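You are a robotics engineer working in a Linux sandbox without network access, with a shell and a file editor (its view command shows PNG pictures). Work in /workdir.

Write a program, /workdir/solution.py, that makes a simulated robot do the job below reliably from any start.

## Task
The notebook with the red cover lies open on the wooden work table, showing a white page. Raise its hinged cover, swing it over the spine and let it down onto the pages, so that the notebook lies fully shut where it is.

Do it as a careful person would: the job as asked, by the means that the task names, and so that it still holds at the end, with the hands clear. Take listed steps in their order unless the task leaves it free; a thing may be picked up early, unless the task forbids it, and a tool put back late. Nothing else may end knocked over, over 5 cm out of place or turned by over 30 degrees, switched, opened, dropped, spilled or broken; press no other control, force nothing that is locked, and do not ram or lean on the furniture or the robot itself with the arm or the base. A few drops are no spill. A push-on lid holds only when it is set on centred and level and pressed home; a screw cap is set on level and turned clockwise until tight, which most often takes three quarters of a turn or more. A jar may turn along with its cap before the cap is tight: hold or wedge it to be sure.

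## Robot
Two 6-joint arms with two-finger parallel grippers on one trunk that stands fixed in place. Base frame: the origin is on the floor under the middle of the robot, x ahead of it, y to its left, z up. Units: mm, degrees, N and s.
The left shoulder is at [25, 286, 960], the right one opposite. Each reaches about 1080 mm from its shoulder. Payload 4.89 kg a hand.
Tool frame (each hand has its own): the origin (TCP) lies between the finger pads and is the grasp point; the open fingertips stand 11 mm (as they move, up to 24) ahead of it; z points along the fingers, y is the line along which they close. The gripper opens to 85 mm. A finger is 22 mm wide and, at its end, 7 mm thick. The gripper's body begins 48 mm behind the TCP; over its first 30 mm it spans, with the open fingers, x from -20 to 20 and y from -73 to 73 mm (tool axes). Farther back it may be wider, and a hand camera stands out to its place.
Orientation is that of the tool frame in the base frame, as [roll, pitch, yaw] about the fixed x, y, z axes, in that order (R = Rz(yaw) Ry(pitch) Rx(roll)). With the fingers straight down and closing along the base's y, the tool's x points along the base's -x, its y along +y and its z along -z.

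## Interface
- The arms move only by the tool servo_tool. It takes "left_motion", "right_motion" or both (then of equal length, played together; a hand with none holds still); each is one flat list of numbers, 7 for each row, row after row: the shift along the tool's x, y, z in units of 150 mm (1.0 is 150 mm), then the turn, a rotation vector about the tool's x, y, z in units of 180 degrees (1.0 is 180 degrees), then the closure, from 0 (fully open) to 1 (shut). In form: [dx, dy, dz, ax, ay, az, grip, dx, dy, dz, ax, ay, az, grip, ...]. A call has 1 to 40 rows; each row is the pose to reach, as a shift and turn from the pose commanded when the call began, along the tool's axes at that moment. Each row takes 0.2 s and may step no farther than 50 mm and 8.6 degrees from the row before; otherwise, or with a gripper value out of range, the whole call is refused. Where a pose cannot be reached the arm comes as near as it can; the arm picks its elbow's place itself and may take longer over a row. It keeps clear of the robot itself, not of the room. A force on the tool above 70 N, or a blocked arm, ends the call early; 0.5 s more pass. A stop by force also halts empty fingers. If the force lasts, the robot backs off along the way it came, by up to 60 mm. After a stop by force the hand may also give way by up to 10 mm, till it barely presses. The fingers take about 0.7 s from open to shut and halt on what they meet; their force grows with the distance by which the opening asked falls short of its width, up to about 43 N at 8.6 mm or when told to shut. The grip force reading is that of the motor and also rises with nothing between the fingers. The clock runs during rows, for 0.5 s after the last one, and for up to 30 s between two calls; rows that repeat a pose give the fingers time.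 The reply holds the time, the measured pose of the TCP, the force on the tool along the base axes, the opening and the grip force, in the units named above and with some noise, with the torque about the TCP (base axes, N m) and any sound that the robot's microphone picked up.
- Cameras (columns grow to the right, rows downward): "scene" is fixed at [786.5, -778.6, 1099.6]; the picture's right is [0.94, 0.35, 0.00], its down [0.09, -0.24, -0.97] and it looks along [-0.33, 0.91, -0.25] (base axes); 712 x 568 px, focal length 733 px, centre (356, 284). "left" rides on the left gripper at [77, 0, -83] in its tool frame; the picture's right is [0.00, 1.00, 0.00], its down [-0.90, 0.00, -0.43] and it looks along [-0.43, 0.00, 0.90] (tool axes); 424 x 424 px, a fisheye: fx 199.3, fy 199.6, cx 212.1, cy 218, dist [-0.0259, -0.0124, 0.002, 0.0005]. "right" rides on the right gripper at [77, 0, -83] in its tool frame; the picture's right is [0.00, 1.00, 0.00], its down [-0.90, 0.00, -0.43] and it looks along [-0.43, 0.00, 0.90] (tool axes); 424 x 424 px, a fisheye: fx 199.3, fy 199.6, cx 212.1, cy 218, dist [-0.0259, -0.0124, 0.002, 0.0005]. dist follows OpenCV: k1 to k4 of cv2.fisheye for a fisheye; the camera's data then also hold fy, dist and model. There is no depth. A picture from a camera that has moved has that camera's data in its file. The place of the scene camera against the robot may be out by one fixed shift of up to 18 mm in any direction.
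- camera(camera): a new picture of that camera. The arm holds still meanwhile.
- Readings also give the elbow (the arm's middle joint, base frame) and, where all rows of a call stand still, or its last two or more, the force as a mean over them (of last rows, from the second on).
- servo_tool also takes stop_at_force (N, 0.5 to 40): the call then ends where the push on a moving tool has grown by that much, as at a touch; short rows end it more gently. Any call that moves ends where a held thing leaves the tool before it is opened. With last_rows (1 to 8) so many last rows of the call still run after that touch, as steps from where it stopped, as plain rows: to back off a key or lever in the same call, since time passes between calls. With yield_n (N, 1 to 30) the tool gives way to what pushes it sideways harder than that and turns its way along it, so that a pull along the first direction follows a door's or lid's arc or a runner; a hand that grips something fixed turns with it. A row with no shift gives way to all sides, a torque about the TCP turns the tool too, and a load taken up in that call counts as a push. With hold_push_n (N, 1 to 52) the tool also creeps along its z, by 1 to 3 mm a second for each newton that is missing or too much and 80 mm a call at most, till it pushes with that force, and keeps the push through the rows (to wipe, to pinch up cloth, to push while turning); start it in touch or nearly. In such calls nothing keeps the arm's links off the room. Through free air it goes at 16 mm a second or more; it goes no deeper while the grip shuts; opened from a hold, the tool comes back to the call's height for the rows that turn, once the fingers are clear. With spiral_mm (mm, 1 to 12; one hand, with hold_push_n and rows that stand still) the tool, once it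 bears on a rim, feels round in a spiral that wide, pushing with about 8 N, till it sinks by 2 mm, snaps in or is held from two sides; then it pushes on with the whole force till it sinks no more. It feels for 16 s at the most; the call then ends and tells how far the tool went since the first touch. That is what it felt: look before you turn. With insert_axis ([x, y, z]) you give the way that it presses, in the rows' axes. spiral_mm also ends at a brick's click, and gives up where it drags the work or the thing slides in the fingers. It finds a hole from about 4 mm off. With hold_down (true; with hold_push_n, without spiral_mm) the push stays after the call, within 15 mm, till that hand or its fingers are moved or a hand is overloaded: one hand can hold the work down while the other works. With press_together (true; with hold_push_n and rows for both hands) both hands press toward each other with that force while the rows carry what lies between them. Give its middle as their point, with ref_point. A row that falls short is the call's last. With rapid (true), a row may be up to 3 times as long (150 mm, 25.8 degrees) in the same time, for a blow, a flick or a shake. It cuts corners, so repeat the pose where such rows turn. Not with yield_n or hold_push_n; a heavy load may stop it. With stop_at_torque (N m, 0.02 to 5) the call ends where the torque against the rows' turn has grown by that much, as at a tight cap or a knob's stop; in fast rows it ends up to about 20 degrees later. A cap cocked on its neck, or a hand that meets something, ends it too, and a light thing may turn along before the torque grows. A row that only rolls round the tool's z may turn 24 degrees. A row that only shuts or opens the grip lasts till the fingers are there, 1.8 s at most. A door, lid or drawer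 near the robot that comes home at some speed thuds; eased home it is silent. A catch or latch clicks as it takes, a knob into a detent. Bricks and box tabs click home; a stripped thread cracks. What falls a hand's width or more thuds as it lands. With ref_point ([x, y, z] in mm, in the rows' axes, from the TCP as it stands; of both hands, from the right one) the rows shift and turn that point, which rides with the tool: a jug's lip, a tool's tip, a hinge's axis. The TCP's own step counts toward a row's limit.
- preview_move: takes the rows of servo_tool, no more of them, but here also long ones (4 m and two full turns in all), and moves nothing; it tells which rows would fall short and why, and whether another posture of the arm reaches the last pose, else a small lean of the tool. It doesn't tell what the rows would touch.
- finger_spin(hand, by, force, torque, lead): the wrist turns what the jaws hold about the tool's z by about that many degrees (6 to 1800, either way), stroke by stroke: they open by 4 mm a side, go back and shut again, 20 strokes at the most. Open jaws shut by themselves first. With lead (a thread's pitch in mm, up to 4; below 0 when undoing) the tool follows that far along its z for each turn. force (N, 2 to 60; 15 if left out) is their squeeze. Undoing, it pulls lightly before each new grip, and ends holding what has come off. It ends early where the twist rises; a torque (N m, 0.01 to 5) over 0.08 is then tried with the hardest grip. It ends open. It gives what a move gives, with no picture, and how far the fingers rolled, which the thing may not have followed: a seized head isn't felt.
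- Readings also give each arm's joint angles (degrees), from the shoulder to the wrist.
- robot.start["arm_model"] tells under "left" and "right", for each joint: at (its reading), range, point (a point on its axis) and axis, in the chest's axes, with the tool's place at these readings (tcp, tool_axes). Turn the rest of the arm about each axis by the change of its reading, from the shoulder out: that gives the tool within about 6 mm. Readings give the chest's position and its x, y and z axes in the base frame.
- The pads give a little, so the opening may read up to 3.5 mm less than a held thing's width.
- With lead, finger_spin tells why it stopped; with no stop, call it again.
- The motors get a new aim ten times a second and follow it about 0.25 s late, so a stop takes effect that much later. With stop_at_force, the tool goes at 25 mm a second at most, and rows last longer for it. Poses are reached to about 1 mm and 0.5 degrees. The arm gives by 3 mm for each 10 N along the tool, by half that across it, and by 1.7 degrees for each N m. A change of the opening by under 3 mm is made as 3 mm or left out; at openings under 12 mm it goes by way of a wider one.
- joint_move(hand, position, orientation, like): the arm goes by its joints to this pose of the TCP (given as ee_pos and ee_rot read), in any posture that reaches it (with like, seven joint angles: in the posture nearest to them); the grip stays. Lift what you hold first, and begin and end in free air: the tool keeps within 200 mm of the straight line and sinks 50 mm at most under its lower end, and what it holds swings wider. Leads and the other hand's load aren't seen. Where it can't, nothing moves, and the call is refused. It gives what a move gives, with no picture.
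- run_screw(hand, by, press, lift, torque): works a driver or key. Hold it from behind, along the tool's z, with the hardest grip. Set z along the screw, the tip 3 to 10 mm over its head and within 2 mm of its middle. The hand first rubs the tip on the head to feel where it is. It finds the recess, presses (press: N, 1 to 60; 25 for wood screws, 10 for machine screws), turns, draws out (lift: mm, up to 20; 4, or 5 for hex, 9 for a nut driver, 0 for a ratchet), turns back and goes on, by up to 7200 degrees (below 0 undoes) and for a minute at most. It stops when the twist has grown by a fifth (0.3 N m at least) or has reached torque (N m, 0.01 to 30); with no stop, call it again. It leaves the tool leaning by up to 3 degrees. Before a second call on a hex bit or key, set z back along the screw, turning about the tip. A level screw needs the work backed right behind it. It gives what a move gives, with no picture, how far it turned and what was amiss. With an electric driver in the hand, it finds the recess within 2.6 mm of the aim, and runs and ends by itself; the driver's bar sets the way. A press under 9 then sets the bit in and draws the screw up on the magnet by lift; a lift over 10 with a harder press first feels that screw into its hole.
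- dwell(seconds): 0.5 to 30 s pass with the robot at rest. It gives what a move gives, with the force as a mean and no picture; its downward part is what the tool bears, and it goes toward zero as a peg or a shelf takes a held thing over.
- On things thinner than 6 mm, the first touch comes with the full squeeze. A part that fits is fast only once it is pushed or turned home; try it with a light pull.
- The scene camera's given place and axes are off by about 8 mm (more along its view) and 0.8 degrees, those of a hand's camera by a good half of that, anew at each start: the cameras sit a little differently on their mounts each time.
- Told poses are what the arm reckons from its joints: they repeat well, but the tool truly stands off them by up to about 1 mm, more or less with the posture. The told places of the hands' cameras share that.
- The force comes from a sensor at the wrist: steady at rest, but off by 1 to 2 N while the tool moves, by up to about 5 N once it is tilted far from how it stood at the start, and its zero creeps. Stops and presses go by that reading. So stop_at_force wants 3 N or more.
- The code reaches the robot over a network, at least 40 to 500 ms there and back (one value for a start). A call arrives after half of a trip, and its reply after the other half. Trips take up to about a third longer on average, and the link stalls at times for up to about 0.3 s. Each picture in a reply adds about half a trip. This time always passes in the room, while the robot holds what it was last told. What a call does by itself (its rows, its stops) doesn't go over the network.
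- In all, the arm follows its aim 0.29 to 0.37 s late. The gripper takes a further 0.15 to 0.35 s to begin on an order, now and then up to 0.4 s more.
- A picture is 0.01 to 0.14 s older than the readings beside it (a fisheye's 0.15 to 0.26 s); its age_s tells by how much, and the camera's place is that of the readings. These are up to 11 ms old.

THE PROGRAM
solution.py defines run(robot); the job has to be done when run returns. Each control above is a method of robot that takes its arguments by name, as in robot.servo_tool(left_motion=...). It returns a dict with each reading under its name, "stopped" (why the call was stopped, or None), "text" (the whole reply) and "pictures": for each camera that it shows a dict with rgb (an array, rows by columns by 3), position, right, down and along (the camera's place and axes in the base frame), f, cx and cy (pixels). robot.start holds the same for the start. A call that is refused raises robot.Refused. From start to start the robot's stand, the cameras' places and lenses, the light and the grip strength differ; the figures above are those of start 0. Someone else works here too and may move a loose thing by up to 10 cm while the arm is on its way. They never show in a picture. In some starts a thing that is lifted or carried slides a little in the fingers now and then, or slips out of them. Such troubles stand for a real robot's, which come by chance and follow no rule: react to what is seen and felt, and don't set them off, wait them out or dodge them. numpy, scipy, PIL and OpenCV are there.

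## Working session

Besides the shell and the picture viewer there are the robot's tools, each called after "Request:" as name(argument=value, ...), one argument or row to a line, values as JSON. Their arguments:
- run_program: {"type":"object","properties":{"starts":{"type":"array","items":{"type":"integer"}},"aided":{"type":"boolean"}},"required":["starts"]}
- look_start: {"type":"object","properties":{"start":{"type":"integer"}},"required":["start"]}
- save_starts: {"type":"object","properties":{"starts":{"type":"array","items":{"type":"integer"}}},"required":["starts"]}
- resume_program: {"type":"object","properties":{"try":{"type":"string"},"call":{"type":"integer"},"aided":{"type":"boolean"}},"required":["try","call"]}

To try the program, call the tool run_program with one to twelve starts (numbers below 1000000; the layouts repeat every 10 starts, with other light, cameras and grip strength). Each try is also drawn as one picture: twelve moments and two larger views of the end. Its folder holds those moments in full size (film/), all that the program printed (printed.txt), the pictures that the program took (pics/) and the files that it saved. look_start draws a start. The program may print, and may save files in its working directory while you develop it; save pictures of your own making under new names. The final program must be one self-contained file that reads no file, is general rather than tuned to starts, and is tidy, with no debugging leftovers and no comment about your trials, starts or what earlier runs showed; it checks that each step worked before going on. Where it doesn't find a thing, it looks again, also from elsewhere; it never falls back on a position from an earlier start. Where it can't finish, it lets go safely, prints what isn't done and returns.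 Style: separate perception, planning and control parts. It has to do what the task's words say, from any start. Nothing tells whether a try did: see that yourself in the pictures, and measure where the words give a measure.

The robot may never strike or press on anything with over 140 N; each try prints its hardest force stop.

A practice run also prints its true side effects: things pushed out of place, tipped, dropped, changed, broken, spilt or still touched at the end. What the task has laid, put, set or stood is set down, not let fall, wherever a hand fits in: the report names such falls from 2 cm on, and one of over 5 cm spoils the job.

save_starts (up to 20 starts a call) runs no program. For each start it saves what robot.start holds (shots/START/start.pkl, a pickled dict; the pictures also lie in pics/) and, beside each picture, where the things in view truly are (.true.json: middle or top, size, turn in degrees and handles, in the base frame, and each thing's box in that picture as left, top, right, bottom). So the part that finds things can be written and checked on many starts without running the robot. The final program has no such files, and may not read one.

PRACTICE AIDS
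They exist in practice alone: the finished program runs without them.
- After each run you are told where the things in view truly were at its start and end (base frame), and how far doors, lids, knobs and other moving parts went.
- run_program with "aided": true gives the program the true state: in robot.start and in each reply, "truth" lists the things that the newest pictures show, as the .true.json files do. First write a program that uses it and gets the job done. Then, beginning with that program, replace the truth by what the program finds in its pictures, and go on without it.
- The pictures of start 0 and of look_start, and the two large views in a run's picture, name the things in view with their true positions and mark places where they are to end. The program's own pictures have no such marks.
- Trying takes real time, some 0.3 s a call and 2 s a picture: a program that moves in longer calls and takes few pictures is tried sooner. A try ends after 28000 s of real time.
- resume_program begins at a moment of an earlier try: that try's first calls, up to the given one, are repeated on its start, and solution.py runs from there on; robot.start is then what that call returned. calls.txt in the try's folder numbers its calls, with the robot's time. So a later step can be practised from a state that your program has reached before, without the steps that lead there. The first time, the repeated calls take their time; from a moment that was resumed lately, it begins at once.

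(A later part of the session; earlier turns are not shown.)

```bash
cd /workdir && cat dev/main.py && cat dev/trace.py
```

```text
"""Shut the open red notebook.

One hand takes the free edge of the cover loosely between its fingers, carries
it along its arc over the spine, slips out from under it at the level of the
pages and presses it lightly flat. The cover is never clamped, so the loose
notebook is not dragged. Units: mm, degrees, N.
"""
from dataclasses import dataclass, replace
from itertools import combinations, product
from typing import NamedTuple

import cv2
import numpy as np
from scipy.optimize import least_squares
from scipy.spatial.transform import Rotation

UP = np.array([0.0, 0.0, 1.0])


def unit(v):
    return v / np.linalg.norm(v, axis=-1, keepdims=True)


def sind(angle):
    return np.sin(np.radians(angle))


def cosd(angle):
    return np.cos(np.radians(angle))


@dataclass(frozen=True)
class Book:
    """The notebook. Angles about the spine count from shut (0) to open (180)."""
    hinge: np.ndarray   # middle of the spine, level with the top page
    yaw: float          # heading from the spine to the free edge of the pages
    width: float        # from the spine to the free edge
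    length: float       # along the spine
    angle: float        # of the cover

    @property
    def away(self):
        """Direction along the spine, away from the robot."""
        axis = np.cross(self.ray(0), UP)
        return axis if axis[0] >= 0 else -axis

    def ray(self, angle):
        """Direction out from the spine at an angle."""
        return cosd(angle) * np.array([cosd(self.yaw), sind(self.yaw), 0]) + sind(angle) * UP

    def sides(self):
        """The cover's outline as (start, end): spine, far, free and near side."""
        half = self.away * self.length / 2
        span = self.ray(self.angle) * self.width
        corners = self.hinge + np.array([-half, half, half + span, span - half])
        return list(zip(corners, np.roll(corners, -1, axis=0)))


# ----------------------------------------------------------------- perception

RED = 0.25                      # least redness of the cover
COVER_SIZE = (80.0, 400.0)      # bounds on a side of a notebook
MOUNT_SPREAD = np.array([4.0, 4.0, 10.0, 0.6, 0.6, 0.6])
FREE_SIDE, NEAR_SIDE = 2, 3
ALL, PLACE_AND_ANGLE = list(range(13)), [0, 1, 3, 6]


def redness(rgb):
    """High on red, near zero on wood, grey and white, in any brightness."""
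    r, g, b = np.moveaxis(rgb, -1, 0)
    return (r - 2 * g + b) / (np.maximum(r, b) + 20)


class View:
    """A picture and the geometry of its camera."""

    def __init__(self, picture, mount=np.zeros(6)):
        self.rgb = np.asarray(picture["rgb"], np.float32)
        self.red = redness(cv2.GaussianBlur(self.rgb, (0, 0), 0.8)) > RED
        self.told_position = np.array(picture["position"], float)
        self.told_axes = Rotation.from_matrix(
            np.column_stack([picture[k] for k in ("right", "down", "along")])).as_matrix()
        self.focal = np.array([picture["f"], picture.get("fy", picture["f"])])
        self.centre = np.array([picture["cx"], picture["cy"]])
        self.angles = np.linspace(0, 1.5, 1500)
        if picture.get("model") == "fisheye":
            self.radii = self.angles * np.polyval([*picture["dist"][::-1], 1], self.angles ** 2)
        else:
            self.radii = np.tan(self.angles)
        self.set_mount(mount)

    def set_mount(self, mount):
        """Correct the told pose by a shift and a turn in the camera's own axes."""
        self.position = self.told_position + self.told_axes @ mount[:3]
        self.axes = self.told_axes @ Rotation.from_rotvec(np.radians(mount[3:])).as_matrix()

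    def project(self, points):
        local = (points - self.position) @ self.axes
        off_axis = np.linalg.norm(local[..., :2], axis=-1, keepdims=True) + 1e-9
        radius = np.interp(np.arctan2(off_axis, local[..., 2:]), self.angles, self.radii)
        return self.centre + self.focal * radius * local[..., :2] / off_axis

    def rays(self, pixels):
        flat = (pixels - self.centre) / self.focal
        radius = np.linalg.norm(flat, axis=-1, keepdims=True) + 1e-9
        angle = np.interp(radius, self.radii, self.angles)
        return np.concatenate([np.sin(angle) * flat / radius, np.cos(angle)], -1) @ self.axes.T

    def colours(self, pixels):
        """Interpolated colours at a grid of pixels; black outside the picture."""
        return cv2.remap(self.rgb, pixels.astype(np.float32), None, cv2.INTER_LINEAR)


class Patch(NamedTuple):
    """A level red rectangle seen from a camera, per unit of height below it."""
    view: View
    middle: np.ndarray
    size: np.ndarray
    yaw: float          # heading of the first of its two sides


def red_patches(view):
    """The largest red areas of a picture that could be level rectangles."""
    solid = cv2.morphologyEx(view.red.astype(np.uint8), cv2.MORPH_OPEN, np.ones((7, 7), np.uint8))
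    contours, _ = cv2.findContours(solid, cv2.RETR_EXTERNAL, cv2.CHAIN_APPROX_NONE)
    patches = []
    for contour in sorted(contours, key=cv2.contourArea, reverse=True)[:4]:
        rays = view.rays(contour[:, 0].astype(float))
        if cv2.contourArea(contour) < 300 or rays[:, 2].max() > -0.1:
            continue
        outline = (1000 * rays[:, :2] / -rays[:, 2:]).astype(np.float32)
        middle, size, yaw = cv2.minAreaRect(outline)
        if cv2.contourArea(outline) > 0.7 * size[0] * size[1]:
            patches.append(Patch(view, np.append(middle, -1000) / 1000, np.array(size) / 1000, yaw))
    return patches


def white_share(view, book):
    """How much of the place of the pages is pale and at least as bright as the cover."""
    out, along = np.meshgrid(np.linspace(0.1, 0.9, 12), np.linspace(-0.4, 0.4, 12))
    page, cover = (
        view.colours(view.project(book.hinge + out[..., None] * book.width * book.ray(angle)
                                  + along[..., None] * book.length * book.away))
        for angle in (0, 180))
    darkest = page.min(-1)
    return np.mean((darkest > 0.7 * page.max(-1)) & (darkest > 0.7 * np.median(cover[..., 0])))


def book_from_patch(patch, height, views):
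    """The open notebook with this patch as its cover, if all views have a page beside it."""
    depth = patch.view.position[2] - height
    size = patch.size * depth
    if size.min() < COVER_SIZE[0] or size.max() > COVER_SIZE[1]:
        return None
    middle = patch.view.position + depth * patch.middle
    books = []
    for quarter in range(4):
        book = Book(middle, patch.yaw + 90 * quarter, *np.roll(size, quarter), 180.0)
        books.append(replace(book, hinge=middle + book.ray(0) * book.width / 2))
    shares = [min(white_share(view, book) for view in views) for book in books]
    return books[np.argmax(shares)] if max(shares) > 0.4 else None


def find_open_book(views):
    """A rough notebook from the two pictures that agree best on it, or None."""
    found = []
    for first, second in combinations(map(red_patches, views), 2):
        for a, b in product(first, second):
            if unit(a.middle) @ unit(b.middle) > cosd(10):
                continue
            rays, base = np.column_stack([a.middle, -b.middle]), b.view.position - a.view.position
            depths = np.linalg.lstsq(rays, base, rcond=None)[0]
            misfit = (np.linalg.norm(rays @ depths - base)
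                      + np.abs(np.sort(a.size) * depths[0] - np.sort(b.size) * depths[1]).mean())
            if misfit < 45:
                book = book_from_patch(a, a.view.position[2] - depths[0], (a.view, b.view))
                found += [(misfit, book)] if book else []
    return min(found, key=lambda item: item[0])[1] if found else None


def side_pixels(view, book, side, reach, count=30):
    """Where red ends within `reach` pixels of a side, and how far outward of it that is."""
    start, end = book.sides()[side]
    points = np.linspace(start, end, count + 4)[2:-2]
    pixels = view.project(points)
    normals = unit(view.project(points + unit(end - start)) - pixels)[:, ::-1] * [1, -1]
    inward = view.project(points + unit(np.mean(book.sides(), (0, 1)) - (start + end) / 2)) - pixels
    normals *= -np.sign(np.sum(normals * inward, 1, keepdims=True))

    step, rim = 0.25, 10        # pixels per sample; samples from an edge to plain colour
    offsets = np.arange(-reach - rim * step, reach + rim * step + step / 2, step)
    profiles = view.colours(pixels[:, None] + offsets[:, None] * normals[:, None])
    levels, reds = profiles @ [1, -2, 1], redness(profiles)
    found, shifts = [], []
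    for pixel, normal, level, red in zip(pixels, normals, levels, reds):
        above = level[rim:-rim] - (level[:-2 * rim] + level[2 * rim:]) / 2
        is_edge = (red[:-2 * rim] > RED) & (red[2 * rim:] < red[:-2 * rim] - RED / 1.5)
        hits = np.flatnonzero((above[:-1] > 0) & (above[1:] <= 0) & is_edge[1:])
        if len(hits):
            places = offsets[rim + hits] + step * above[hits] / (above[hits] - above[hits + 1])
            shifts.append(places[np.argmin(np.abs(places))])
            found.append(pixel + shifts[-1] * normal)
    return np.reshape(found, (-1, 2)), np.array(shifts)


def side_support(view, book, side, tolerance, count=30):
    """The share of a side along which the picture has the cover's edge."""
    return len(side_pixels(view, book, side, tolerance, count)[0]) / count


def fit_outline(views, book, mount, free):
    """Fit the cover's outline, and with it the hand camera's mount, to its edges.

    `free` indexes the values to fit among hinge (3), yaw, width, length, angle
    and mount (6). Returns the book and the mount, or None if they fit badly.
    """
    values = np.array([*book.hinge, book.yaw, book.width, book.length, book.angle, *mount])

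    def apply(chosen):
        values[free] = chosen
        for view in views:
            view.set_mount(values[7:])
        return Book(values[:3].copy(), *values[3:7])

    def residuals(chosen, edges):
        sides = apply(chosen).sides()
        misses = [view.focal[0] * view.rays(pixels) @ unit(np.cross(*(sides[side] - view.position)))
                  for view, side, pixels in edges]
        return np.concatenate(misses + [values[7:] / MOUNT_SPREAD])

    book = apply(values[free])
    for reach in (16, 8, 3):
        edges = [(view, side, side_pixels(view, book, side, reach)[0])
                 for view in views for side in range(4)]
        book = apply(least_squares(residuals, values[free], args=(edges,), loss="soft_l1",
                                   f_scale=reach / 8, x_scale="jac", max_nfev=60).x)
    support = np.array([[side_support(view, book, side, 1.5) for side in range(4)] for view in views])
    if support.mean(0).min() < 0.4 or support.mean(1).min() < 0.55:
        return None
    if np.any(np.abs(values[7:]) > 4 * MOUNT_SPREAD):
        return None
    return book, values[7:]


def is_in_place(view, book):
    """Whether a close picture shows the cover's near corner where it was measured."""
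    return all(side_support(view, book, side, 5) > 0.25 for side in (FREE_SIDE, NEAR_SIDE))


def cover_angle(view, book):
    """The rough angle at which the cover's silhouette best explains the red in a picture."""
    votes = np.where(view.red, 1, np.where(view.rgb.max(-1) > 50, -1, 0))

    def score(angle):
        outline = np.concatenate([np.linspace(*side, 20) for side in replace(book, angle=angle).sides()])
        silhouette = np.zeros(votes.shape, np.uint8)
        cv2.fillPoly(silhouette, [np.round(view.project(outline)).astype(np.int32)], 1)
        return votes[silhouette > 0].sum()

    return max(range(0, 181, 5), key=score)


# ------------------------------------------------------------------- planning

FULL_GAP = 85.0
FINGER_HALF_WIDTH, FINGER_THICKNESS = 11.0, 7.0
HOLD_INSET = 27.0               # of the fingers from the cover's near corner
ENTRY_PITCH, ENTRY_GAP = 145.0, 30.0
NARROW_GAP = 14.0               # keeps the cover from flopping as it passes upright
LAST_ANGLE, LAST_DEPTH = 8.0, 20.0
RAISED, OVER_SPINE = 124.0, 44.0
FINGERS_DOWN = Rotation.from_euler("xyz", [180, 0, 180], degrees=True)

# How far the cover's edge lies up the finger as it is picked up: deep where the
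# cover overhangs the table, else only as far as fits between cover and table.
ENTRY_DEPTHS = (27.0, 7.0)


class Pose(NamedTuple):
    position: np.ndarray
    rotation: Rotation
    gap: float


class Landing(NamedTuple):
    """How the hand stands as it lets the cover down. Steeper ones reach farther."""
    pitch: float
    lean: float

    @property
    def gap(self):
        return LAST_DEPTH * np.tan(np.radians(self.pitch - LAST_ANGLE)) + 13


LANDINGS = (Landing(50, 30), Landing(55, 38), Landing(65, 42))


def tip_lead(gap):
    """How far the fingertips stand ahead of the TCP at an opening."""
    return min(24.0, np.sqrt(57.1 ** 2 - (gap / 2 - 4.9) ** 2) - 32)


def hand_rotation(book, pitch, lean):
    """Fingers pointing at the spine from the angle `pitch`, wrist leaning to the robot."""
    x, z = -book.away, -book.ray(pitch)
    return (Rotation.from_matrix(np.column_stack([x, np.cross(z, x), z]))
            * Rotation.from_euler("y", -lean, degrees=True))


def finger_pose(book, offset, pitch, lean, gap, side):
    """The pose that puts a fingertip's leading corner at `offset` from the spine.

    `side` is +1 for the finger that lifts the cover and -1 for the one that lowers it.
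    """
    rotation = hand_rotation(book, pitch, lean)
    corner = book.hinge - (book.length / 2 - HOLD_INSET) * book.away + offset
    return Pose(corner - rotation.apply([FINGER_HALF_WIDTH, 0, tip_lead(gap)])
                - side * gap / 2 * book.ray(pitch + 90), rotation, gap)


def view_pose(book, out, distance, pitch=90, lean=0):
    """A pose that looks at the place `out` widths from the spine toward the pages."""
    rotation = hand_rotation(book, pitch, lean)
    target = book.hinge + out * book.width * book.ray(0)
    return Pose(target - rotation.apply([35, 0, distance]), rotation, FULL_GAP)


def survey_poses(book):
    """Views that differ in place and tilt enough to fix both the cover and the camera."""
    return [view_pose(book, 0.1, 170), view_pose(book, -0.1, 160, 62, 25),
            view_pose(book, -1.1, 170), view_pose(book, -0.5, 150, 120)]


def lookout_poses(hand):
    """Places from which to search the table."""
    y = 1 if hand == "left" else -1
    return [Pose(np.array([ahead, y * aside, 1150.0]), FINGERS_DOWN, FULL_GAP)
            for ahead, aside in ((600, 200), (750, 300), (500, 450))]


def parking_pose(hand):
    return Pose(np.array([400.0, 560.0 if hand == "left" else -560.0, 1150.0]), FINGERS_DOWN, FULL_GAP)


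def hover_pose(book):
    """Above and outside the cover's free edge, with a close view of it."""
    offset = book.width * book.ray(book.angle) - 30 * book.ray(0) + 50 * UP
    return finger_pose(book, offset, 120, 0, ENTRY_GAP, 1)


def entry_path(book, depth):
    """Down outside the free edge, then level until one finger lies under it."""
    edge = book.width * book.ray(book.angle)
    under = edge - depth * book.ray(ENTRY_PITCH) - 0.1 * depth * UP
    outside = edge - 15 * book.ray(0)
    offsets = (outside + 15 * UP, outside + (under - edge)[2] * UP, under)
    return [finger_pose(book, offset, ENTRY_PITCH, 0, ENTRY_GAP, 1) for offset in offsets]


def arc_path(book, start, end, landing, entry_depth):
    """Carry the cover from one angle to another, its edge resting on a finger."""
    poses = []
    for angle in np.linspace(start, end, int(abs(end - start) / 3.5) + 2):
        pitch = np.interp(angle, [10, 40, 72, 120, 150, 176],
                          [landing.pitch, landing.pitch + 2, 72, 120, 140, ENTRY_PITCH])
        depth = np.interp(angle, [LAST_ANGLE, 50, 120, 150], [LAST_DEPTH, 27, 27, entry_depth])
        gap = np.interp(angle, [50, 65, 135, 170], [landing.gap, NARROW_GAP, NARROW_GAP, ENTRY_GAP])
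        lean = np.interp(angle, [60, 140], [landing.lean, 0])
        side = np.interp(angle, [75, 105], [-1, 1])
        offset = book.width * book.ray(angle) - depth * book.ray(pitch)
        poses.append(finger_pose(book, offset, pitch, lean, gap, side))
    return poses


def let_down_path(book, landing, gap):
    """Lower the cover, then slide out from under it and down past the pages' edge."""
    pitch, lean = landing
    offsets = [book.width * book.ray(angle) - np.interp(angle, [LAST_ANGLE, 50], [LAST_DEPTH, 27])
               * book.ray(np.interp(angle, [10, 40], [pitch, pitch + 2]))
               for angle in np.linspace(OVER_SPINE, LAST_ANGLE, 16)[1:]]
    heel_out, heel_down = FINGER_THICKNESS * sind(pitch), FINGER_THICKNESS * cosd(pitch)
    knots = [-heel_out - 6, -heel_out - 2.5, -2.5, -1.5]
    for out in np.concatenate([np.arange(knots[0], 2, 0.8), [4, 7, 12]]):
        height = np.interp(out, knots, [heel_down + 1.5, heel_down + 0.5, 0.5, 0])
        offsets.append((book.width + out) * book.ray(0) + height * UP)
    return [finger_pose(book, offset, pitch, lean, gap, -1) for offset in offsets]


def withdrawal_path(book, landing, gap):
    """Out and up from beside the pages."""
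    return [finger_pose(book, (book.width + out) * book.ray(0) + height * UP, *landing, gap, -1)
            for out, height in ((22, 10), (22, 70))]


def press_pose(book, height):
    """Shut fingertips at a height over the outer half of the shut cover."""
    rotation = hand_rotation(book, 90, 15)
    tips = book.hinge + 0.7 * book.width * book.ray(0) - 0.1 * book.length * book.away + height * UP
    return Pose(tips - rotation.apply([FINGER_HALF_WIDTH, 0, tip_lead(0)]), rotation, 0.0)


# -------------------------------------------------------------------- control

ATTEMPTS = 4
SHUT_WITHIN = 1.5               # degrees, as measured from pictures


class Setback(Exception):
    """A step did not work; the hand is clear of the notebook again."""


class Arm:
    """Moves one hand through poses in the base frame and looks through its camera."""

    def __init__(self, robot, hand):
        self.robot, self.hand = robot, hand
        self.reading = robot.start
        self.gap = FULL_GAP
        self.mount = np.zeros(6)

    @property
    def pose(self):
        return Pose(np.array(self.reading[f"{self.hand}_ee_pos"], float),
                    Rotation.from_euler("xyz", self.reading[f"{self.hand}_ee_rot"], degrees=True),
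                    self.gap)

    @property
    def opening(self):
        return self.reading[f"{self.hand}_gripper_width"]

    def _motion(self, poses):
        here, numbers = self.pose, []
        back = here.rotation.inv()
        for pose in poses:
            numbers += [*back.apply(pose.position - here.position) / 150,
                        *(back * pose.rotation).as_rotvec() / np.pi,
                        np.clip(1 - pose.gap / FULL_GAP, 0, 1)]
        return {f"{self.hand}_motion": [float(number) for number in numbers]}

    def _rows(self, path, step):
        rows = []
        for a, b in zip([self.pose, *path], path):
            shift, turn = b.position - a.position, (a.rotation.inv() * b.rotation).as_rotvec()
            count = int(max(np.linalg.norm(shift) / step, np.degrees(np.linalg.norm(turn)) / 7)) + 1
            rows += [Pose(a.position + t * shift, a.rotation * Rotation.from_rotvec(t * turn),
                          a.gap + t * (b.gap - a.gap)) for t in np.arange(1, count + 1) / count]
        return rows

    def can_reach(self, path):
        return "fall short" not in self.robot.preview_move(**self._motion(path))["text"]

    def move(self, path, step=40.0, **options):
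        """Follow a path by `step` mm a row at most. True if the hand got to its end."""
        rows = self._rows(path, step)
        for first in range(0, len(rows), 40):
            batch = rows[first:first + 40]
            self.reading = self.robot.servo_tool(**self._motion(batch), **options)
            self.gap = batch[-1].gap
            if self.reading["stopped"]:
                return False
        return np.linalg.norm(self.pose.position - path[-1].position) < 6

    def rise(self, height):
        here = self.pose
        self.move([here._replace(position=here.position + height * UP)])

    def look(self, pose=None):
        if pose:
            self.move([pose])
        self.reading = self.robot.dwell(seconds=0.5)
        return View(self.robot.camera(camera=self.hand)["pictures"][self.hand], self.mount)


def search(robot, arms):
    """Find the open notebook roughly, looking from further places if need be."""
    book = find_open_book([View(picture) for picture in robot.start["pictures"].values()])
    for poses in zip(*(lookout_poses(arm.hand) for arm in arms)):
        if book:
            break
        views = [arm.look(pose) for arm, pose in zip(arms, poses)]
        book = find_open_book(views + [View(robot.camera(camera="scene")["pictures"]["scene"])])
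    return book


def measure(arm, book):
    """Measure the open notebook closely, following it if it is moved meanwhile."""
    for _ in range(3):
        views = [arm.look(pose) for pose in survey_poses(book)]
        rough = find_open_book(views)
        fit = rough and fit_outline(views, rough, arm.mount, ALL)
        if fit:
            book, arm.mount = fit
            return book
        latest = (book_from_patch(patch, book.hinge[2], views[-1:]) for patch in red_patches(views[-1]))
        book = next(filter(None, latest), rough or book)
    return None


def choose_landing(arm, book):
    """The flattest landing for which the whole swing is within reach, with a margin."""
    farther = replace(book, hinge=book.hinge + 10 * (book.ray(0) + book.away))
    for landing in LANDINGS:
        path = (entry_path(book, ENTRY_DEPTHS[0])
                + arc_path(book, book.angle, OVER_SPINE, landing, ENTRY_DEPTHS[0])[::3]
                + let_down_path(farther, landing, landing.gap)[::5]
                + withdrawal_path(farther, landing, landing.gap))
        if arm.can_reach(path):
            return landing
    raise Setback("the cover's swing is out of reach")


def get_under_cover(arm, book):
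    """Put one finger under the cover's free edge. Returns how deep it got."""
    if not is_in_place(arm.look(hover_pose(book)), book):
        raise Setback("the notebook is not where it was measured")
    for depth in ENTRY_DEPTHS:
        above, outside, under = entry_path(book, depth)
        if arm.move([above], step=20) and arm.move([outside, under], step=4, stop_at_force=6):
            return depth
        here = arm.pose.position
        clear = here + ((outside.position - here) @ book.ray(0)) * book.ray(0)
        arm.move([outside._replace(position=clear + UP), above], step=10)
    arm.move([hover_pose(book)])
    raise Setback("no finger got under the cover")


def swing_over(arm, book, landing, depth):
    """Raise the cover and swing it over the spine, or else lay it back and let go."""
    reached = book.angle
    for goal in (RAISED, OVER_SPINE):
        path = arc_path(book, reached, goal, landing, depth)
        arrived = arm.move(path, step=20)
        seen = cover_angle(arm.look(), book)
        if arrived and seen < goal + 30:
            reached = goal
            continue
        whole = arc_path(book, book.angle, goal, landing, depth)
        nearest = np.argmin([np.linalg.norm(p.position - arm.pose.position) for p in whole])
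        arm.move(whole[nearest::-1] + entry_path(book, depth)[::-1] + [hover_pose(book)], step=20)
        raise Setback("the cover did not come along with the hand")


def let_down(arm, book, landing):
    """Ease the cover onto the pages and take the hand away."""
    path = let_down_path(book, landing, arm.opening)
    arm.move([pose._replace(gap=arm.gap) for pose in path], step=20)
    arm.move(withdrawal_path(book, landing, arm.gap), step=20)


def inspect(arm, book):
    """Measure the cover where it lies on the pages, or return None if it is not there."""
    views = [arm.look(view_pose(book, 0.6, 130, 62, 25)), arm.look(view_pose(book, 0.5, 170))]
    fit = fit_outline(views, replace(book, angle=0.0), arm.mount, PLACE_AND_ANGLE)
    return fit and fit[0]


def press_shut(arm, book):
    """Press the cover lightly flat and confirm that it stays so with the hand away."""
    for _ in range(3):
        if cover_angle(arm.look(view_pose(book, 0.5, 170)), book) > 30:
            raise Setback("the cover is not over the pages")
        arm.move([press_pose(book, 60)])
        arm.move([press_pose(book, 14)], step=12)
        arm.move([press_pose(book, -5)], step=1.5, stop_at_force=4)
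        arm.move([press_pose(book, 60)], step=20)
        seen = inspect(arm, book)
        if seen and abs(seen.angle) < SHUT_WITHIN:
            return seen
        book = seen or book
    raise Setback("the cover was not seen to lie flat")


def shut_notebook(robot):
    """Do the job. Returns what is not done, or None."""
    left, right = arms = Arm(robot, "left"), Arm(robot, "right")
    book = search(robot, arms)
    if not book:
        return "no open red notebook was found"
    arm, idle = (right, left) if book.ray(0)[1] > 0 else (left, right)
    if not idle.move([parking_pose(idle.hand)]):
        return "the idle arm could not be moved out of the way"

    problem = "the open notebook could not be measured"
    for _ in range(ATTEMPTS):
        book = measure(arm, book)
        if not book:
            break
        try:
            landing = choose_landing(arm, book)
            depth = get_under_cover(arm, book)
            swing_over(arm, book, landing, depth)
            let_down(arm, book, landing)
            press_shut(arm, book)
            return None
        except Setback as setback:
            problem = str(setback)
            print(f"Setback: {problem}.")
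    return problem


def run(robot):
    try:
        problem = shut_notebook(robot)
    except robot.Refused as refusal:
        problem = f"a move was refused ({refusal})"
    print(f"Not done: the notebook is not known to be shut; {problem}." if problem
          else "Done: the notebook lies shut.")

# ---- development trace
import sys as _sys
np.set_printoptions(precision=1,suppress=True,linewidth=200)
_log=open('trace.txt','w')
def _p(*a): print(*a,file=_log,flush=True)
def _sb(b): return b and f"{b.hinge} yaw {b.yaw%360:.2f} W {b.width:.1f} L {b.length:.1f} ang {b.angle:.2f}"
_move=Arm.move
def _m(self,path,step=40.,**o):
    ok=_move(self,path,step,**o);r=self.reading
    tr={x['name']:x for x in r.get('truth') or []};c=tr.get('notebook cover')
    _p('  move',_sys._getframe(1).f_code.co_name,ok,'t',r['t'],'err',self.pose.position-path[-1].position,'F',r[self.hand+'_wrist_force'],'w',self.opening,'J',r[self.hand+'_joint angles'],r.get('heard'),(r['stopped'] or '')[:40],c and (c['now'],c['pivot']))
    if r.get('heard'):print('heard',r['heard'],_sys._getframe(1).f_code.co_name)
    return ok
Arm.move=_m
def _wrap(name,fmt):
    f=globals()[name]
    def g(*a,**k):
        r=f(*a,**k);_p(name,fmt(r));return r
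    globals()[name]=g
_wrap('find_open_book',_sb);_wrap('fit_outline',lambda r:r and (_sb(r[0]),r[1]));_wrap('cover_angle',str);_wrap('choose_landing',str);_wrap('get_under_cover',str);_wrap('is_in_place',str)
```

```bash
cd /workdir && ls runs && ls runs/006_start12 && cat runs/006_start12/trace.txt && cat runs/006_start12/printed.txt
```

```text
002_start1
003_start8
004_start0
004_start1
004_start10
004_start11
004_start2
004_start3
004_start4
004_start5
004_start6
004_start7
004_start8
004_start9
005_start7
006_start12
006_start13
006_start14
006_start2
006_start6
006_start7
calls.txt
film
film.png
pics
printed.txt
solution.py
trace.txt
find_open_book [729.5   6.2 700.4] yaw 90.06 W 169.2 L 223.7 ang 180.00
  move shut_notebook True t 2.8 err [-1.  -0.8 -0.3] F [0.5, 0.4, -0.7] w 85.1 J [-43.9, -20.7, 0.0, 105.7, 85.1, 89.7, -43.9] None  None
  move look True t 7.1 err [-0.7 -0.7  0.4] F [-0.1, 0.2, 0.0] w 85.1 J [22.9, 53.5, 0.0, 51.2, 104.7, 90.0, 22.9] None  None
  move look True t 12.0 err [ 0.2  0.  -0.7] F [1.2, -0.7, 0.3] w 85.1 J [38.1, 52.8, 0.0, 66.2, 124.0, 126.4, 30.1] None  None
  move look True t 16.3 err [0.3 0.8 0.8] F [-0.5, 0.3, 0.2] w 85.1 J [8.5, 40.9, 0.0, 74.6, 115.8, 90.1, 8.4] None  None
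  move look True t 20.1 err [ 0.3 -0.5 -0.5] F [0.3, -1.1, -0.6] w 85.1 J [0.9, 43.2, 0.0, 82.9, 126.5, 60.1, 0.9] None  None
find_open_book [710.5  -9.4 729. ] yaw 89.16 W 173.6 L 211.9 ang 180.00
fit_outline ('[713.2 -11.5 725.9] yaw 89.69 W 165.9 L 204.9 ang 177.79', array([-1. ,  1.4,  5.3,  0.1, -0. , -0.6]))
choose_landing Landing(pitch=50, lean=30)
  move look True t 24.5 err [-0.   0.5 -0.4] F [1.1, -0.6, -1.7] w 30.4 J [-4.0, 31.9, 0.0, 107.4, 136.9, 60.0, -4.2] None  None
is_in_place True
  move get_under_cover True t 28.4 err [ 0.7 -0.7  0.5] F [0.3, -2.1, -1.3] w 30.4 J [-11.5, 41.3, 0.0, 109.4, 136.1, 36.1, -18.5] None  None
  move get_under_cover True t 33.1 err [-1.1  0.5 -0.6] F [0.6, -2.5, -1.5] w 30.4 J [-7.6, 46.6, 0.0, 108.4, 144.8, 35.8, -12.7] None  None
get_under_cover 27.0
  move swing_over True t 37.5 err [ 1.3 -0.4  0.3] F [0.2, -1.2, -1.0] w 15.7 J [5.9, 29.2, 0.0, 106.6, 146.5, 58.5, 10.9] None  None
cover_angle 125
  move swing_over True t 45.1 err [-0.9  0.4  0.6] F [0.8, -0.4, 0.4] w 30.1 J [44.7, 52.0, 0.0, 68.4, 120.0, 135.0, 35.4] None  None
cover_angle 45
  move let_down True t 55.1 err [-0.6 -0.3 -0.5] F [1.5, -0.7, 0.9] w 30.1 J [49.0, 69.6, 0.0, 47.5, 109.3, 137.9, 41.3] thud  None
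  move let_down True t 57.0 err [0.1 0.5 0.1] F [0.8, -0.8, 0.2] w 29.4 J [49.3, 66.1, 0.0, 43.3, 100.7, 137.7, 42.6] None  None
  move look True t 59.6 err [0.4 0.5 0.5] F [-0.3, 0.6, 0.6] w 85.1 J [26.4, 55.4, 0.0, 43.7, 98.9, 90.1, 26.4] None  None
cover_angle 0
  move press_shut True t 63.0 err [0.1 0.8 0.8] F [0.5, 0.2, 0.1] w 0.0 J [32.5, 51.6, 0.0, 68.9, 133.0, 98.0, 32.2] None  None
  move press_shut True t 64.8 err [ 0.3 -0.4 -0.7] F [0.7, 0.4, -0.1] w 0.0 J [32.5, 55.2, 0.0, 70.1, 138.3, 98.4, 32.1] None  None
  move press_shut False t 68.2 err [ 0.3 -0.5  5.7] F [1.4, -0.1, 0.1] w 0.0 J [32.4, 56.3, 0.0, 69.8, 138.4, 97.9, 32.1] None stopped in row 13 (right hand): the forc None
  move press_shut True t 69.8 err [-0.5  0.2  0.3] F [1.5, 0.0, -1.0] w 0.0 J [32.4, 51.4, 0.0, 69.5, 133.9, 97.7, 31.6] None  None
  move look True t 71.7 err [-0.1  0.3 -0.8] F [0.7, -0.7, 0.4] w 85.1 J [42.9, 62.2, 0.0, 46.4, 109.5, 127.0, 36.6] None  None
  move look True t 75.8 err [-0.3  0.2  0.3] F [0.0, -0.1, 0.0] w 85.1 J [26.4, 55.1, 0.0, 44.4, 99.6, 89.9, 26.7] None  None
fit_outline ('[712.7 -13.2 725.9] yaw 89.73 W 165.9 L 204.9 ang 0.07', array([-1. ,  1.4,  5.3,  0.1, -0. , -0.6]))
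heard thud let_down
Done: the notebook lies shut.
```

```bash
cd /workdir && for s in 12 13 14 2 6 7; do echo == $s; grep -E "fit_outline|let_down|press_shut False|choose" runs/006_start$s/trace.txt | cut -c1-200; done; cat runs/006_start12/calls.txt | head -60
```

```text
== 12
fit_outline ('[713.2 -11.5 725.9] yaw 89.69 W 165.9 L 204.9 ang 177.79', array([-1. ,  1.4,  5.3,  0.1, -0. , -0.6]))
choose_landing Landing(pitch=50, lean=30)
  move let_down True t 55.1 err [-0.6 -0.3 -0.5] F [1.5, -0.7, 0.9] w 30.1 J [49.0, 69.6, 0.0, 47.5, 109.3, 137.9, 41.3] thud  None
  move let_down True t 57.0 err [0.1 0.5 0.1] F [0.8, -0.8, 0.2] w 29.4 J [49.3, 66.1, 0.0, 43.3, 100.7, 137.7, 42.6] None  None
  move press_shut False t 68.2 err [ 0.3 -0.5  5.7] F [1.4, -0.1, 0.1] w 0.0 J [32.4, 56.3, 0.0, 69.8, 138.4, 97.9, 32.1] None stopped in row 13 (right hand): the forc None
fit_outline ('[712.7 -13.2 725.9] yaw 89.73 W 165.9 L 204.9 ang 0.07', array([-1. ,  1.4,  5.3,  0.1, -0. , -0.6]))
== 13
fit_outline ('[660.  -59.8 725.3] yaw 89.91 W 166.2 L 205.2 ang 177.69', array([ 4.2, -2.1, -7.4, -0.1, -0.1,  0. ]))
choose_landing Landing(pitch=50, lean=30)
  move let_down True t 55.9 err [ 0.9 -0.5  0.3] F [1.4, 0.1, -0.4] w 29.5 J [49.6, 60.2, 0.0, 67.8, 119.5, 137.9, 42.3] thud  None
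  move let_down True t 57.8 err [-0.   0.4 -0.4] F [1.4, 0.3, -0.9] w 29.5 J [50.1, 55.5, 0.0, 65.0, 111.0, 137.7, 43.8] None  None
  move press_shut False t 69.3 err [-0.1  0.7  6.2] F [0.3, 0.0, 1.2] w 0.0 J [31.5, 48.6, 0.0, 86.4, 148.0, 97.7, 30.8] None stopped in row 12 (right hand): the forc None
fit_outline ('[659.7 -61.1 725.3] yaw 89.95 W 166.2 L 205.2 ang 0.11', array([ 4.2, -2.1, -7.4, -0.1, -0.1,  0. ]))
== 14
fit_outline ('[708.7 -60.3 725. ] yaw 89.96 W 166.0 L 205.2 ang 177.59', array([ 0.9,  0.9, -1.2, -0.2,  0.2,  0.1]))
choose_landing Landing(pitch=50, lean=30)
  move let_down True t 51.8 err [-0.2 -0.6  0. ] F [-0.4, -0.4, -1.6] w 30.3 J [46.9, 63.6, 0.0, 61.4, 119.4, 138.3, 38.5] None  None
  move let_down True t 53.6 err [-0.2 -0.1  0.2] F [-0.5, 0.2, -2.0] w 30.3 J [47.5, 58.9, 0.0, 59.0, 111.9, 138.3, 38.6] None  None
  move press_shut False t 64.7 err [ 0.7 -0.   6.3] F [-0.1, -0.1, 1.2] w 0.0 J [29.6, 52.5, 0.0, 78.2, 143.7, 97.8, 28.8] None stopped in row 12 (right hand): the forc None
fit_outline ('[708.4 -61.7 725. ] yaw 89.99 W 166.0 L 205.2 ang 0.37', array([ 0.9,  0.9, -1.2, -0.2,  0.2,  0.1]))
== 2
fit_outline ('[711.6 -10.8 726.5] yaw 89.85 W 166.5 L 205.5 ang 177.62', array([ 5.7,  4.9, 13.2, -0.1,  0.1,  0.6]))
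choose_landing Landing(pitch=50, lean=30)
  move let_down True t 48.5 err [-0.7 -0.1 -0.4] F [0.0, 0.5, -0.1] w 30.0 J [49.1, 69.5, 0.0, 47.6, 109.1, 137.8, 41.3] thud  None
  move let_down True t 50.4 err [0.1 0.1 0.8] F [0.3, 0.8, -0.3] w 30.0 J [49.5, 65.8, 0.0, 43.6, 100.6, 137.6, 42.5] None  None
  move press_shut False t 60.6 err [-0.2 -0.4  6.2] F [0.4, 0.6, 1.5] w 0.0 J [32.6, 56.0, 0.0, 70.3, 139.1, 98.0, 31.9] None stopped in row 12 (right hand): the forc None
fit_outline ('[711.5 -12.5 726.5] yaw 89.87 W 166.5 L 205.5 ang 0.28', array([ 5.7,  4.9, 13.2, -0.1,  0.1,  0.6]))
== 6
fit_outline ('[658.8 -62.  725.2] yaw 89.73 W 166.6 L 205.3 ang 177.62', array([ 2.3, -1.5, 14. ,  0. ,  0.3, -0. ]))
choose_landing Landing(pitch=50, lean=30)
  move let_down True t 53.2 err [-0.4 -1.1 -0.1] F [-1.1, 0.8, -1.6] w 29.5 J [49.7, 60.2, 0.0, 67.9, 118.9, 138.3, 42.6] thud  None
  move let_down True t 55.1 err [0.4 0.5 0.7] F [-0.9, 1.1, -1.2] w 29.5 J [50.0, 55.1, 0.0, 65.6, 111.7, 137.6, 42.9] None  None
  move press_shut False t 65.8 err [-0.1  0.3  5.9] F [-0.2, 0.7, 0.9] w 0.0 J [31.4, 48.5, 0.0, 86.7, 147.9, 97.6, 30.5] None stopped in row 11 (right hand): the forc None
fit_outline ('[658.2 -64.3 725.2] yaw 89.81 W 166.6 L 205.3 ang -0.03', array([ 2.3, -1.5, 14. ,  0. ,  0.3, -0. ]))
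== 7
fit_outline ('[709.7 -62.  725.5] yaw 89.93 W 166.3 L 205.5 ang 177.52', array([-0.5, -0.2,  5.5, -0.3,  0.1, -0. ]))
choose_landing Landing(pitch=50, lean=30)
  move let_down True t 44.6 err [-0.3 -0.1 -0.4] F [0.9, 0.5, 3.0] w 29.6 J [46.8, 63.5, 0.0, 61.2, 119.1, 137.8, 38.4] None  None
  move let_down True t 46.4 err [-0.4  0.3 -0.1] F [0.4, 1.0, 2.5] w 29.6 J [47.4, 58.9, 0.0, 59.0, 111.8, 138.4, 38.6] None  None
  move press_shut False t 55.7 err [-0.7  0.4  5.9] F [-0.6, -0.2, 0.8] w 0.0 J [29.3, 52.3, 0.0, 78.5, 143.7, 97.1, 28.4] None stopped in row 12 (right hand): the forc None
fit_outline ('[709.2 -63.8 725.5] yaw 89.99 W 166.3 L 205.5 ang 0.22', array([-0.5, -0.2,  5.5, -0.3,  0.1, -0. ]))
1 2.8 s servo_tool
2 7.1 s servo_tool
3 8.5 s dwell
4 8.8 s camera
5 12.0 s servo_tool
6 13.4 s dwell
7 13.7 s camera
8 16.3 s servo_tool
9 17.6 s dwell
10 18.0 s camera
11 20.1 s servo_tool
12 21.4 s dwell
13 21.8 s camera
14 22.6 s preview_move
15 24.5 s servo_tool
16 25.8 s dwell
17 26.2 s camera
18 28.4 s servo_tool
19 33.1 s servo_tool
20 37.5 s servo_tool
21 38.8 s dwell
22 39.1 s camera
23 45.1 s servo_tool
24 46.4 s dwell
25 46.9 s camera
26 55.1 s servo_tool
27 57.0 s servo_tool
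28 59.6 s servo_tool
29 61.0 s dwell
30 61.3 s camera
31 63.0 s servo_tool
32 64.8 s servo_tool
33 68.2 s servo_tool
34 69.8 s servo_tool
35 71.7 s servo_tool
36 73.0 s dwell
37 73.5 s camera
38 75.8 s servo_tool
39 77.1 s dwell
40 77.5 s camera
```

View /workdir/runs/006_start12/film.png

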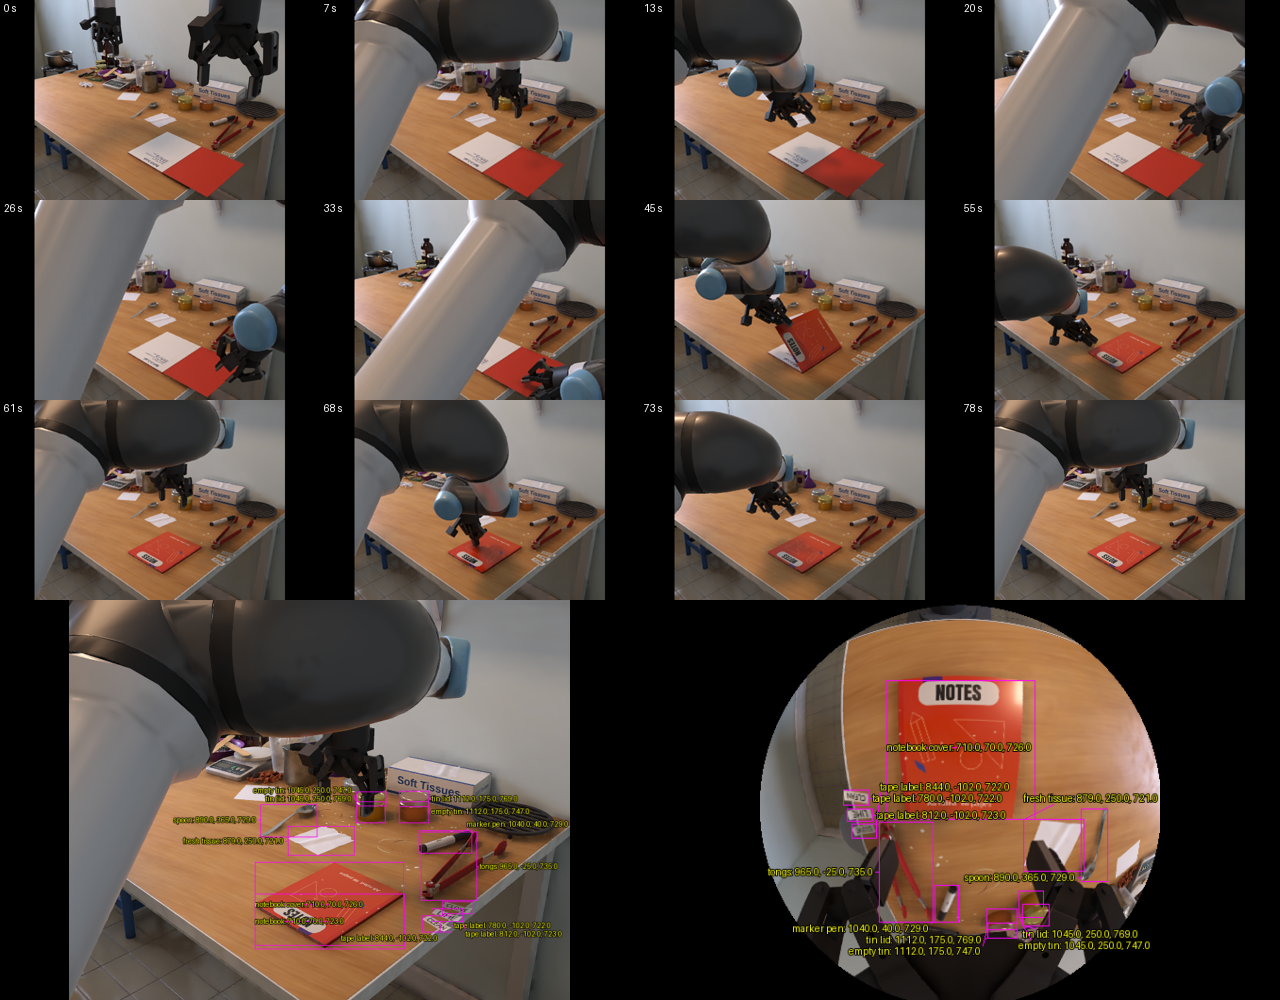

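```bash
cd /workdir && cat dev/aided1.py | tail -70; cat shots/0/*.true.json 2>/dev/null | head -5; ls shots/0 shots/0/pics; python3 -c "
import json,glob
for f in glob.glob('shots/0/**/*.true.json',recursive=True)[:1]:
    d=json.load(open(f))
    for x in (d if isinstance(d,list) else d.get('things',d)):
        if 'notebook' in str(x): print(x)
"
```

```text
    def pose(s):
        return np.array(s.r[s.hand+'_ee_pos'],float),Rot.from_euler('xyz',s.r[s.hand+'_ee_rot'],degrees=True)
    def rows(s,way,mm=30,deg=6):
        p0,R0=s.pose();out=[];p,R,g=p0,R0,s.gap
        for (q,Q,h) in way:
            n=int(max(1,np.ceil(np.linalg.norm(q-p)/mm),np.ceil(np.degrees((R.inv()*Q).magnitude())/deg)))
            sl=Slerp([0,1],Rot.concatenate([R,Q]))
            for k in range(1,n+1):
                t=k/n;out.append((p+(q-p)*t,sl(t),g+(h-g)*t))
            p,R,g=q,Q,h
        return out
    def enc(s,rows):
        p0,R0=s.pose();f=[]
        for q,Q,g in rows:
            f+=list(R0.inv().apply(q-p0)/150)+list((R0.inv()*Q).as_rotvec()/np.pi)+[float(np.clip(1-g/85,0,1))]
        return [float(x) for x in f]
    def go(s,way,mm=30,deg=6,**kw):
        rows=s.rows(way,mm,deg)
        for i in range(0,len(rows),40):
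            s.r=s.robot.servo_tool(**{s.hand+'_motion':s.enc(rows[i:i+40])},**kw)
            s.gap=rows[i:i+40][-1][2]
            if s.r['stopped']:break
        p,R=s.pose()
        print(s.hand,'t',s.r['t'],'err',np.round(p-way[-1][0],1),round(np.degrees((R.inv()*way[-1][1]).magnitude()),2),'w',s.r[s.hand+'_gripper_width'],'F',s.r[s.hand+'_wrist_force'],'J',s.r[s.hand+'_joint angles'],'stop',s.r['stopped'],list(s.r.get('pictures',{})))
        return s.r
def tip(g): return min(24,11+np.sqrt(57.1**2-(37.6-(85-g)/2)**2)-43)
def truth(r):
    t=r.get('truth'); 
    if isinstance(t,dict): t=t['things']
    return {x['name']:x for x in t or []}
def show(r):
    T=truth(r)
    c=T.get('notebook cover');n=T.get('notebook')
    print('   cover',c and (c['now'],c['pivot'],c['handles']),'book',n and (n['centre'],n['yaw'],n['tilt']), r.get('heard'))
def run(robot):
    R=Arm(robot,'right');L=Arm(robot,'left')
    e=[-2,-1,0,1,2,3][int(robot.start['left_ee_pos'][0]*10)%6]
    T=truth(robot.start);O=np.array(T['notebook cover']['pivot']);u=np.array([0,1.,0]);W=165;X=np.array([1.,0,0])
    p,Q=L.pose();r=L.go([(np.array([400,560,1150.]),Q,85)],mm=45);show(r)
    def d(a):a=np.radians(a);return np.cos(a)*u+np.sin(a)*UP
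    def ori(th,lean=0):
        z=-d(th);x=np.array([-1.,0,0]);return Rot.from_matrix(np.c_[x,np.cross(z,x),z])*Rot.from_euler('y',-lean,degrees=True)
    def at(point,th,g,side,lean=0):
        Q=ori(th,lean)
        return (point-Q.apply([11,0,tip(g)])-side*g/2*d(th+90),Q,g)
    for th,lean in ((90,0),(62,25),(120,0)):
        Q=ori(th,lean)
        r=R.go([(O-Q.apply([35,0,170]),Q,85)],mm=40,deg=7);show(r);robot.dwell(seconds=.5);robot.camera(camera='right')
    O=np.array(truth(r)['notebook cover']['pivot'])
    O0=O.copy();O=O-75*X
    E=O+W*d(178)
    r=R.go([at(E-50*u+60*UP,145,30,1),at(E-25*u-18*UP,145,30,1)]);show(r);robot.camera(camera='right')
    r=R.go([at(E+20*u-18*UP,145,30,1)],mm=10);show(r)
    def cage(ph):
        th=np.interp(ph,[10,40,70,120,150,178],[50,52,70,120,140,145])
        g=np.interp(ph,[10,40,70,120,150,178],[30,22,14,14,20,30])
        lean=np.interp(ph,[60,140],[30,0]);side=np.interp(ph,[75,105],[-1,1])
        s=np.interp(ph,[8,50,140,178],[20,28,24,25])
        return at(O+W*d(ph)-s*d(th),th,g,side,lean)
    r=R.go([cage(a) for a in np.arange(176,120,-4)]);show(r);robot.camera(camera='right')
    r=R.go([cage(a) for a in np.arange(120,39,-4)]);show(r);robot.camera(camera='right')
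    r=R.go([cage(a) for a in np.arange(36,7,-2)]);show(r)
    P=O.copy();P[2]=725.4
    def c(r,h):return at(P+(W+r+e)*u+h*UP,50,30,-1,30)
    r=R.go([c(-12,5),c(-5.4,5)],mm=1.5);show(r)
    r=R.go([c(0,0.5),c(1,0),c(6,0)],mm=1);show(r);print('RESULT e',e,r.get('heard'))
    r=R.go([c(20,5),c(30,60),(O0+np.array([35,80,170]),ori(90),85)]);show(r);robot.dwell(seconds=.5);robot.camera(camera='right')
    Q=ori(62,25)
    r=R.go([(O0+80*u-Q.apply([35,0,120]),Q,85)],mm=40,deg=7);show(r);robot.dwell(seconds=.5);robot.camera(camera='right')
    print('RESULT e',e)
shots/0:
pics
start.pkl

shots/0/pics:
000_left.json
000_left.png
000_left.true.json
000_right.json
000_right.png
000_right.true.json
000_scene.json
000_scene.png
000_scene.true.json
{'name': 'notebook cover', 'centre': [660.0, -145.0, 729.0], 'handles': [[660.0, -228.0, 732.0]], 'moves': 'turns', 'axis': [1.0, 0.0, 0.0], 'pivot': [660.0, -63.0, 726.0], 'now': 178.0, 'shut_open': [0.0, 178.0], 'box': [328, 453, 570, 568]}
{'name': 'notebook', 'centre': [660.0, 20.0, 723.0], 'size': [165.0, 205.0, 6.0], 'yaw': 90.0, 'tilt': 0, 'foot_top_z': [720.0, 725.0], 'box': [384, 399, 579, 482]}
```

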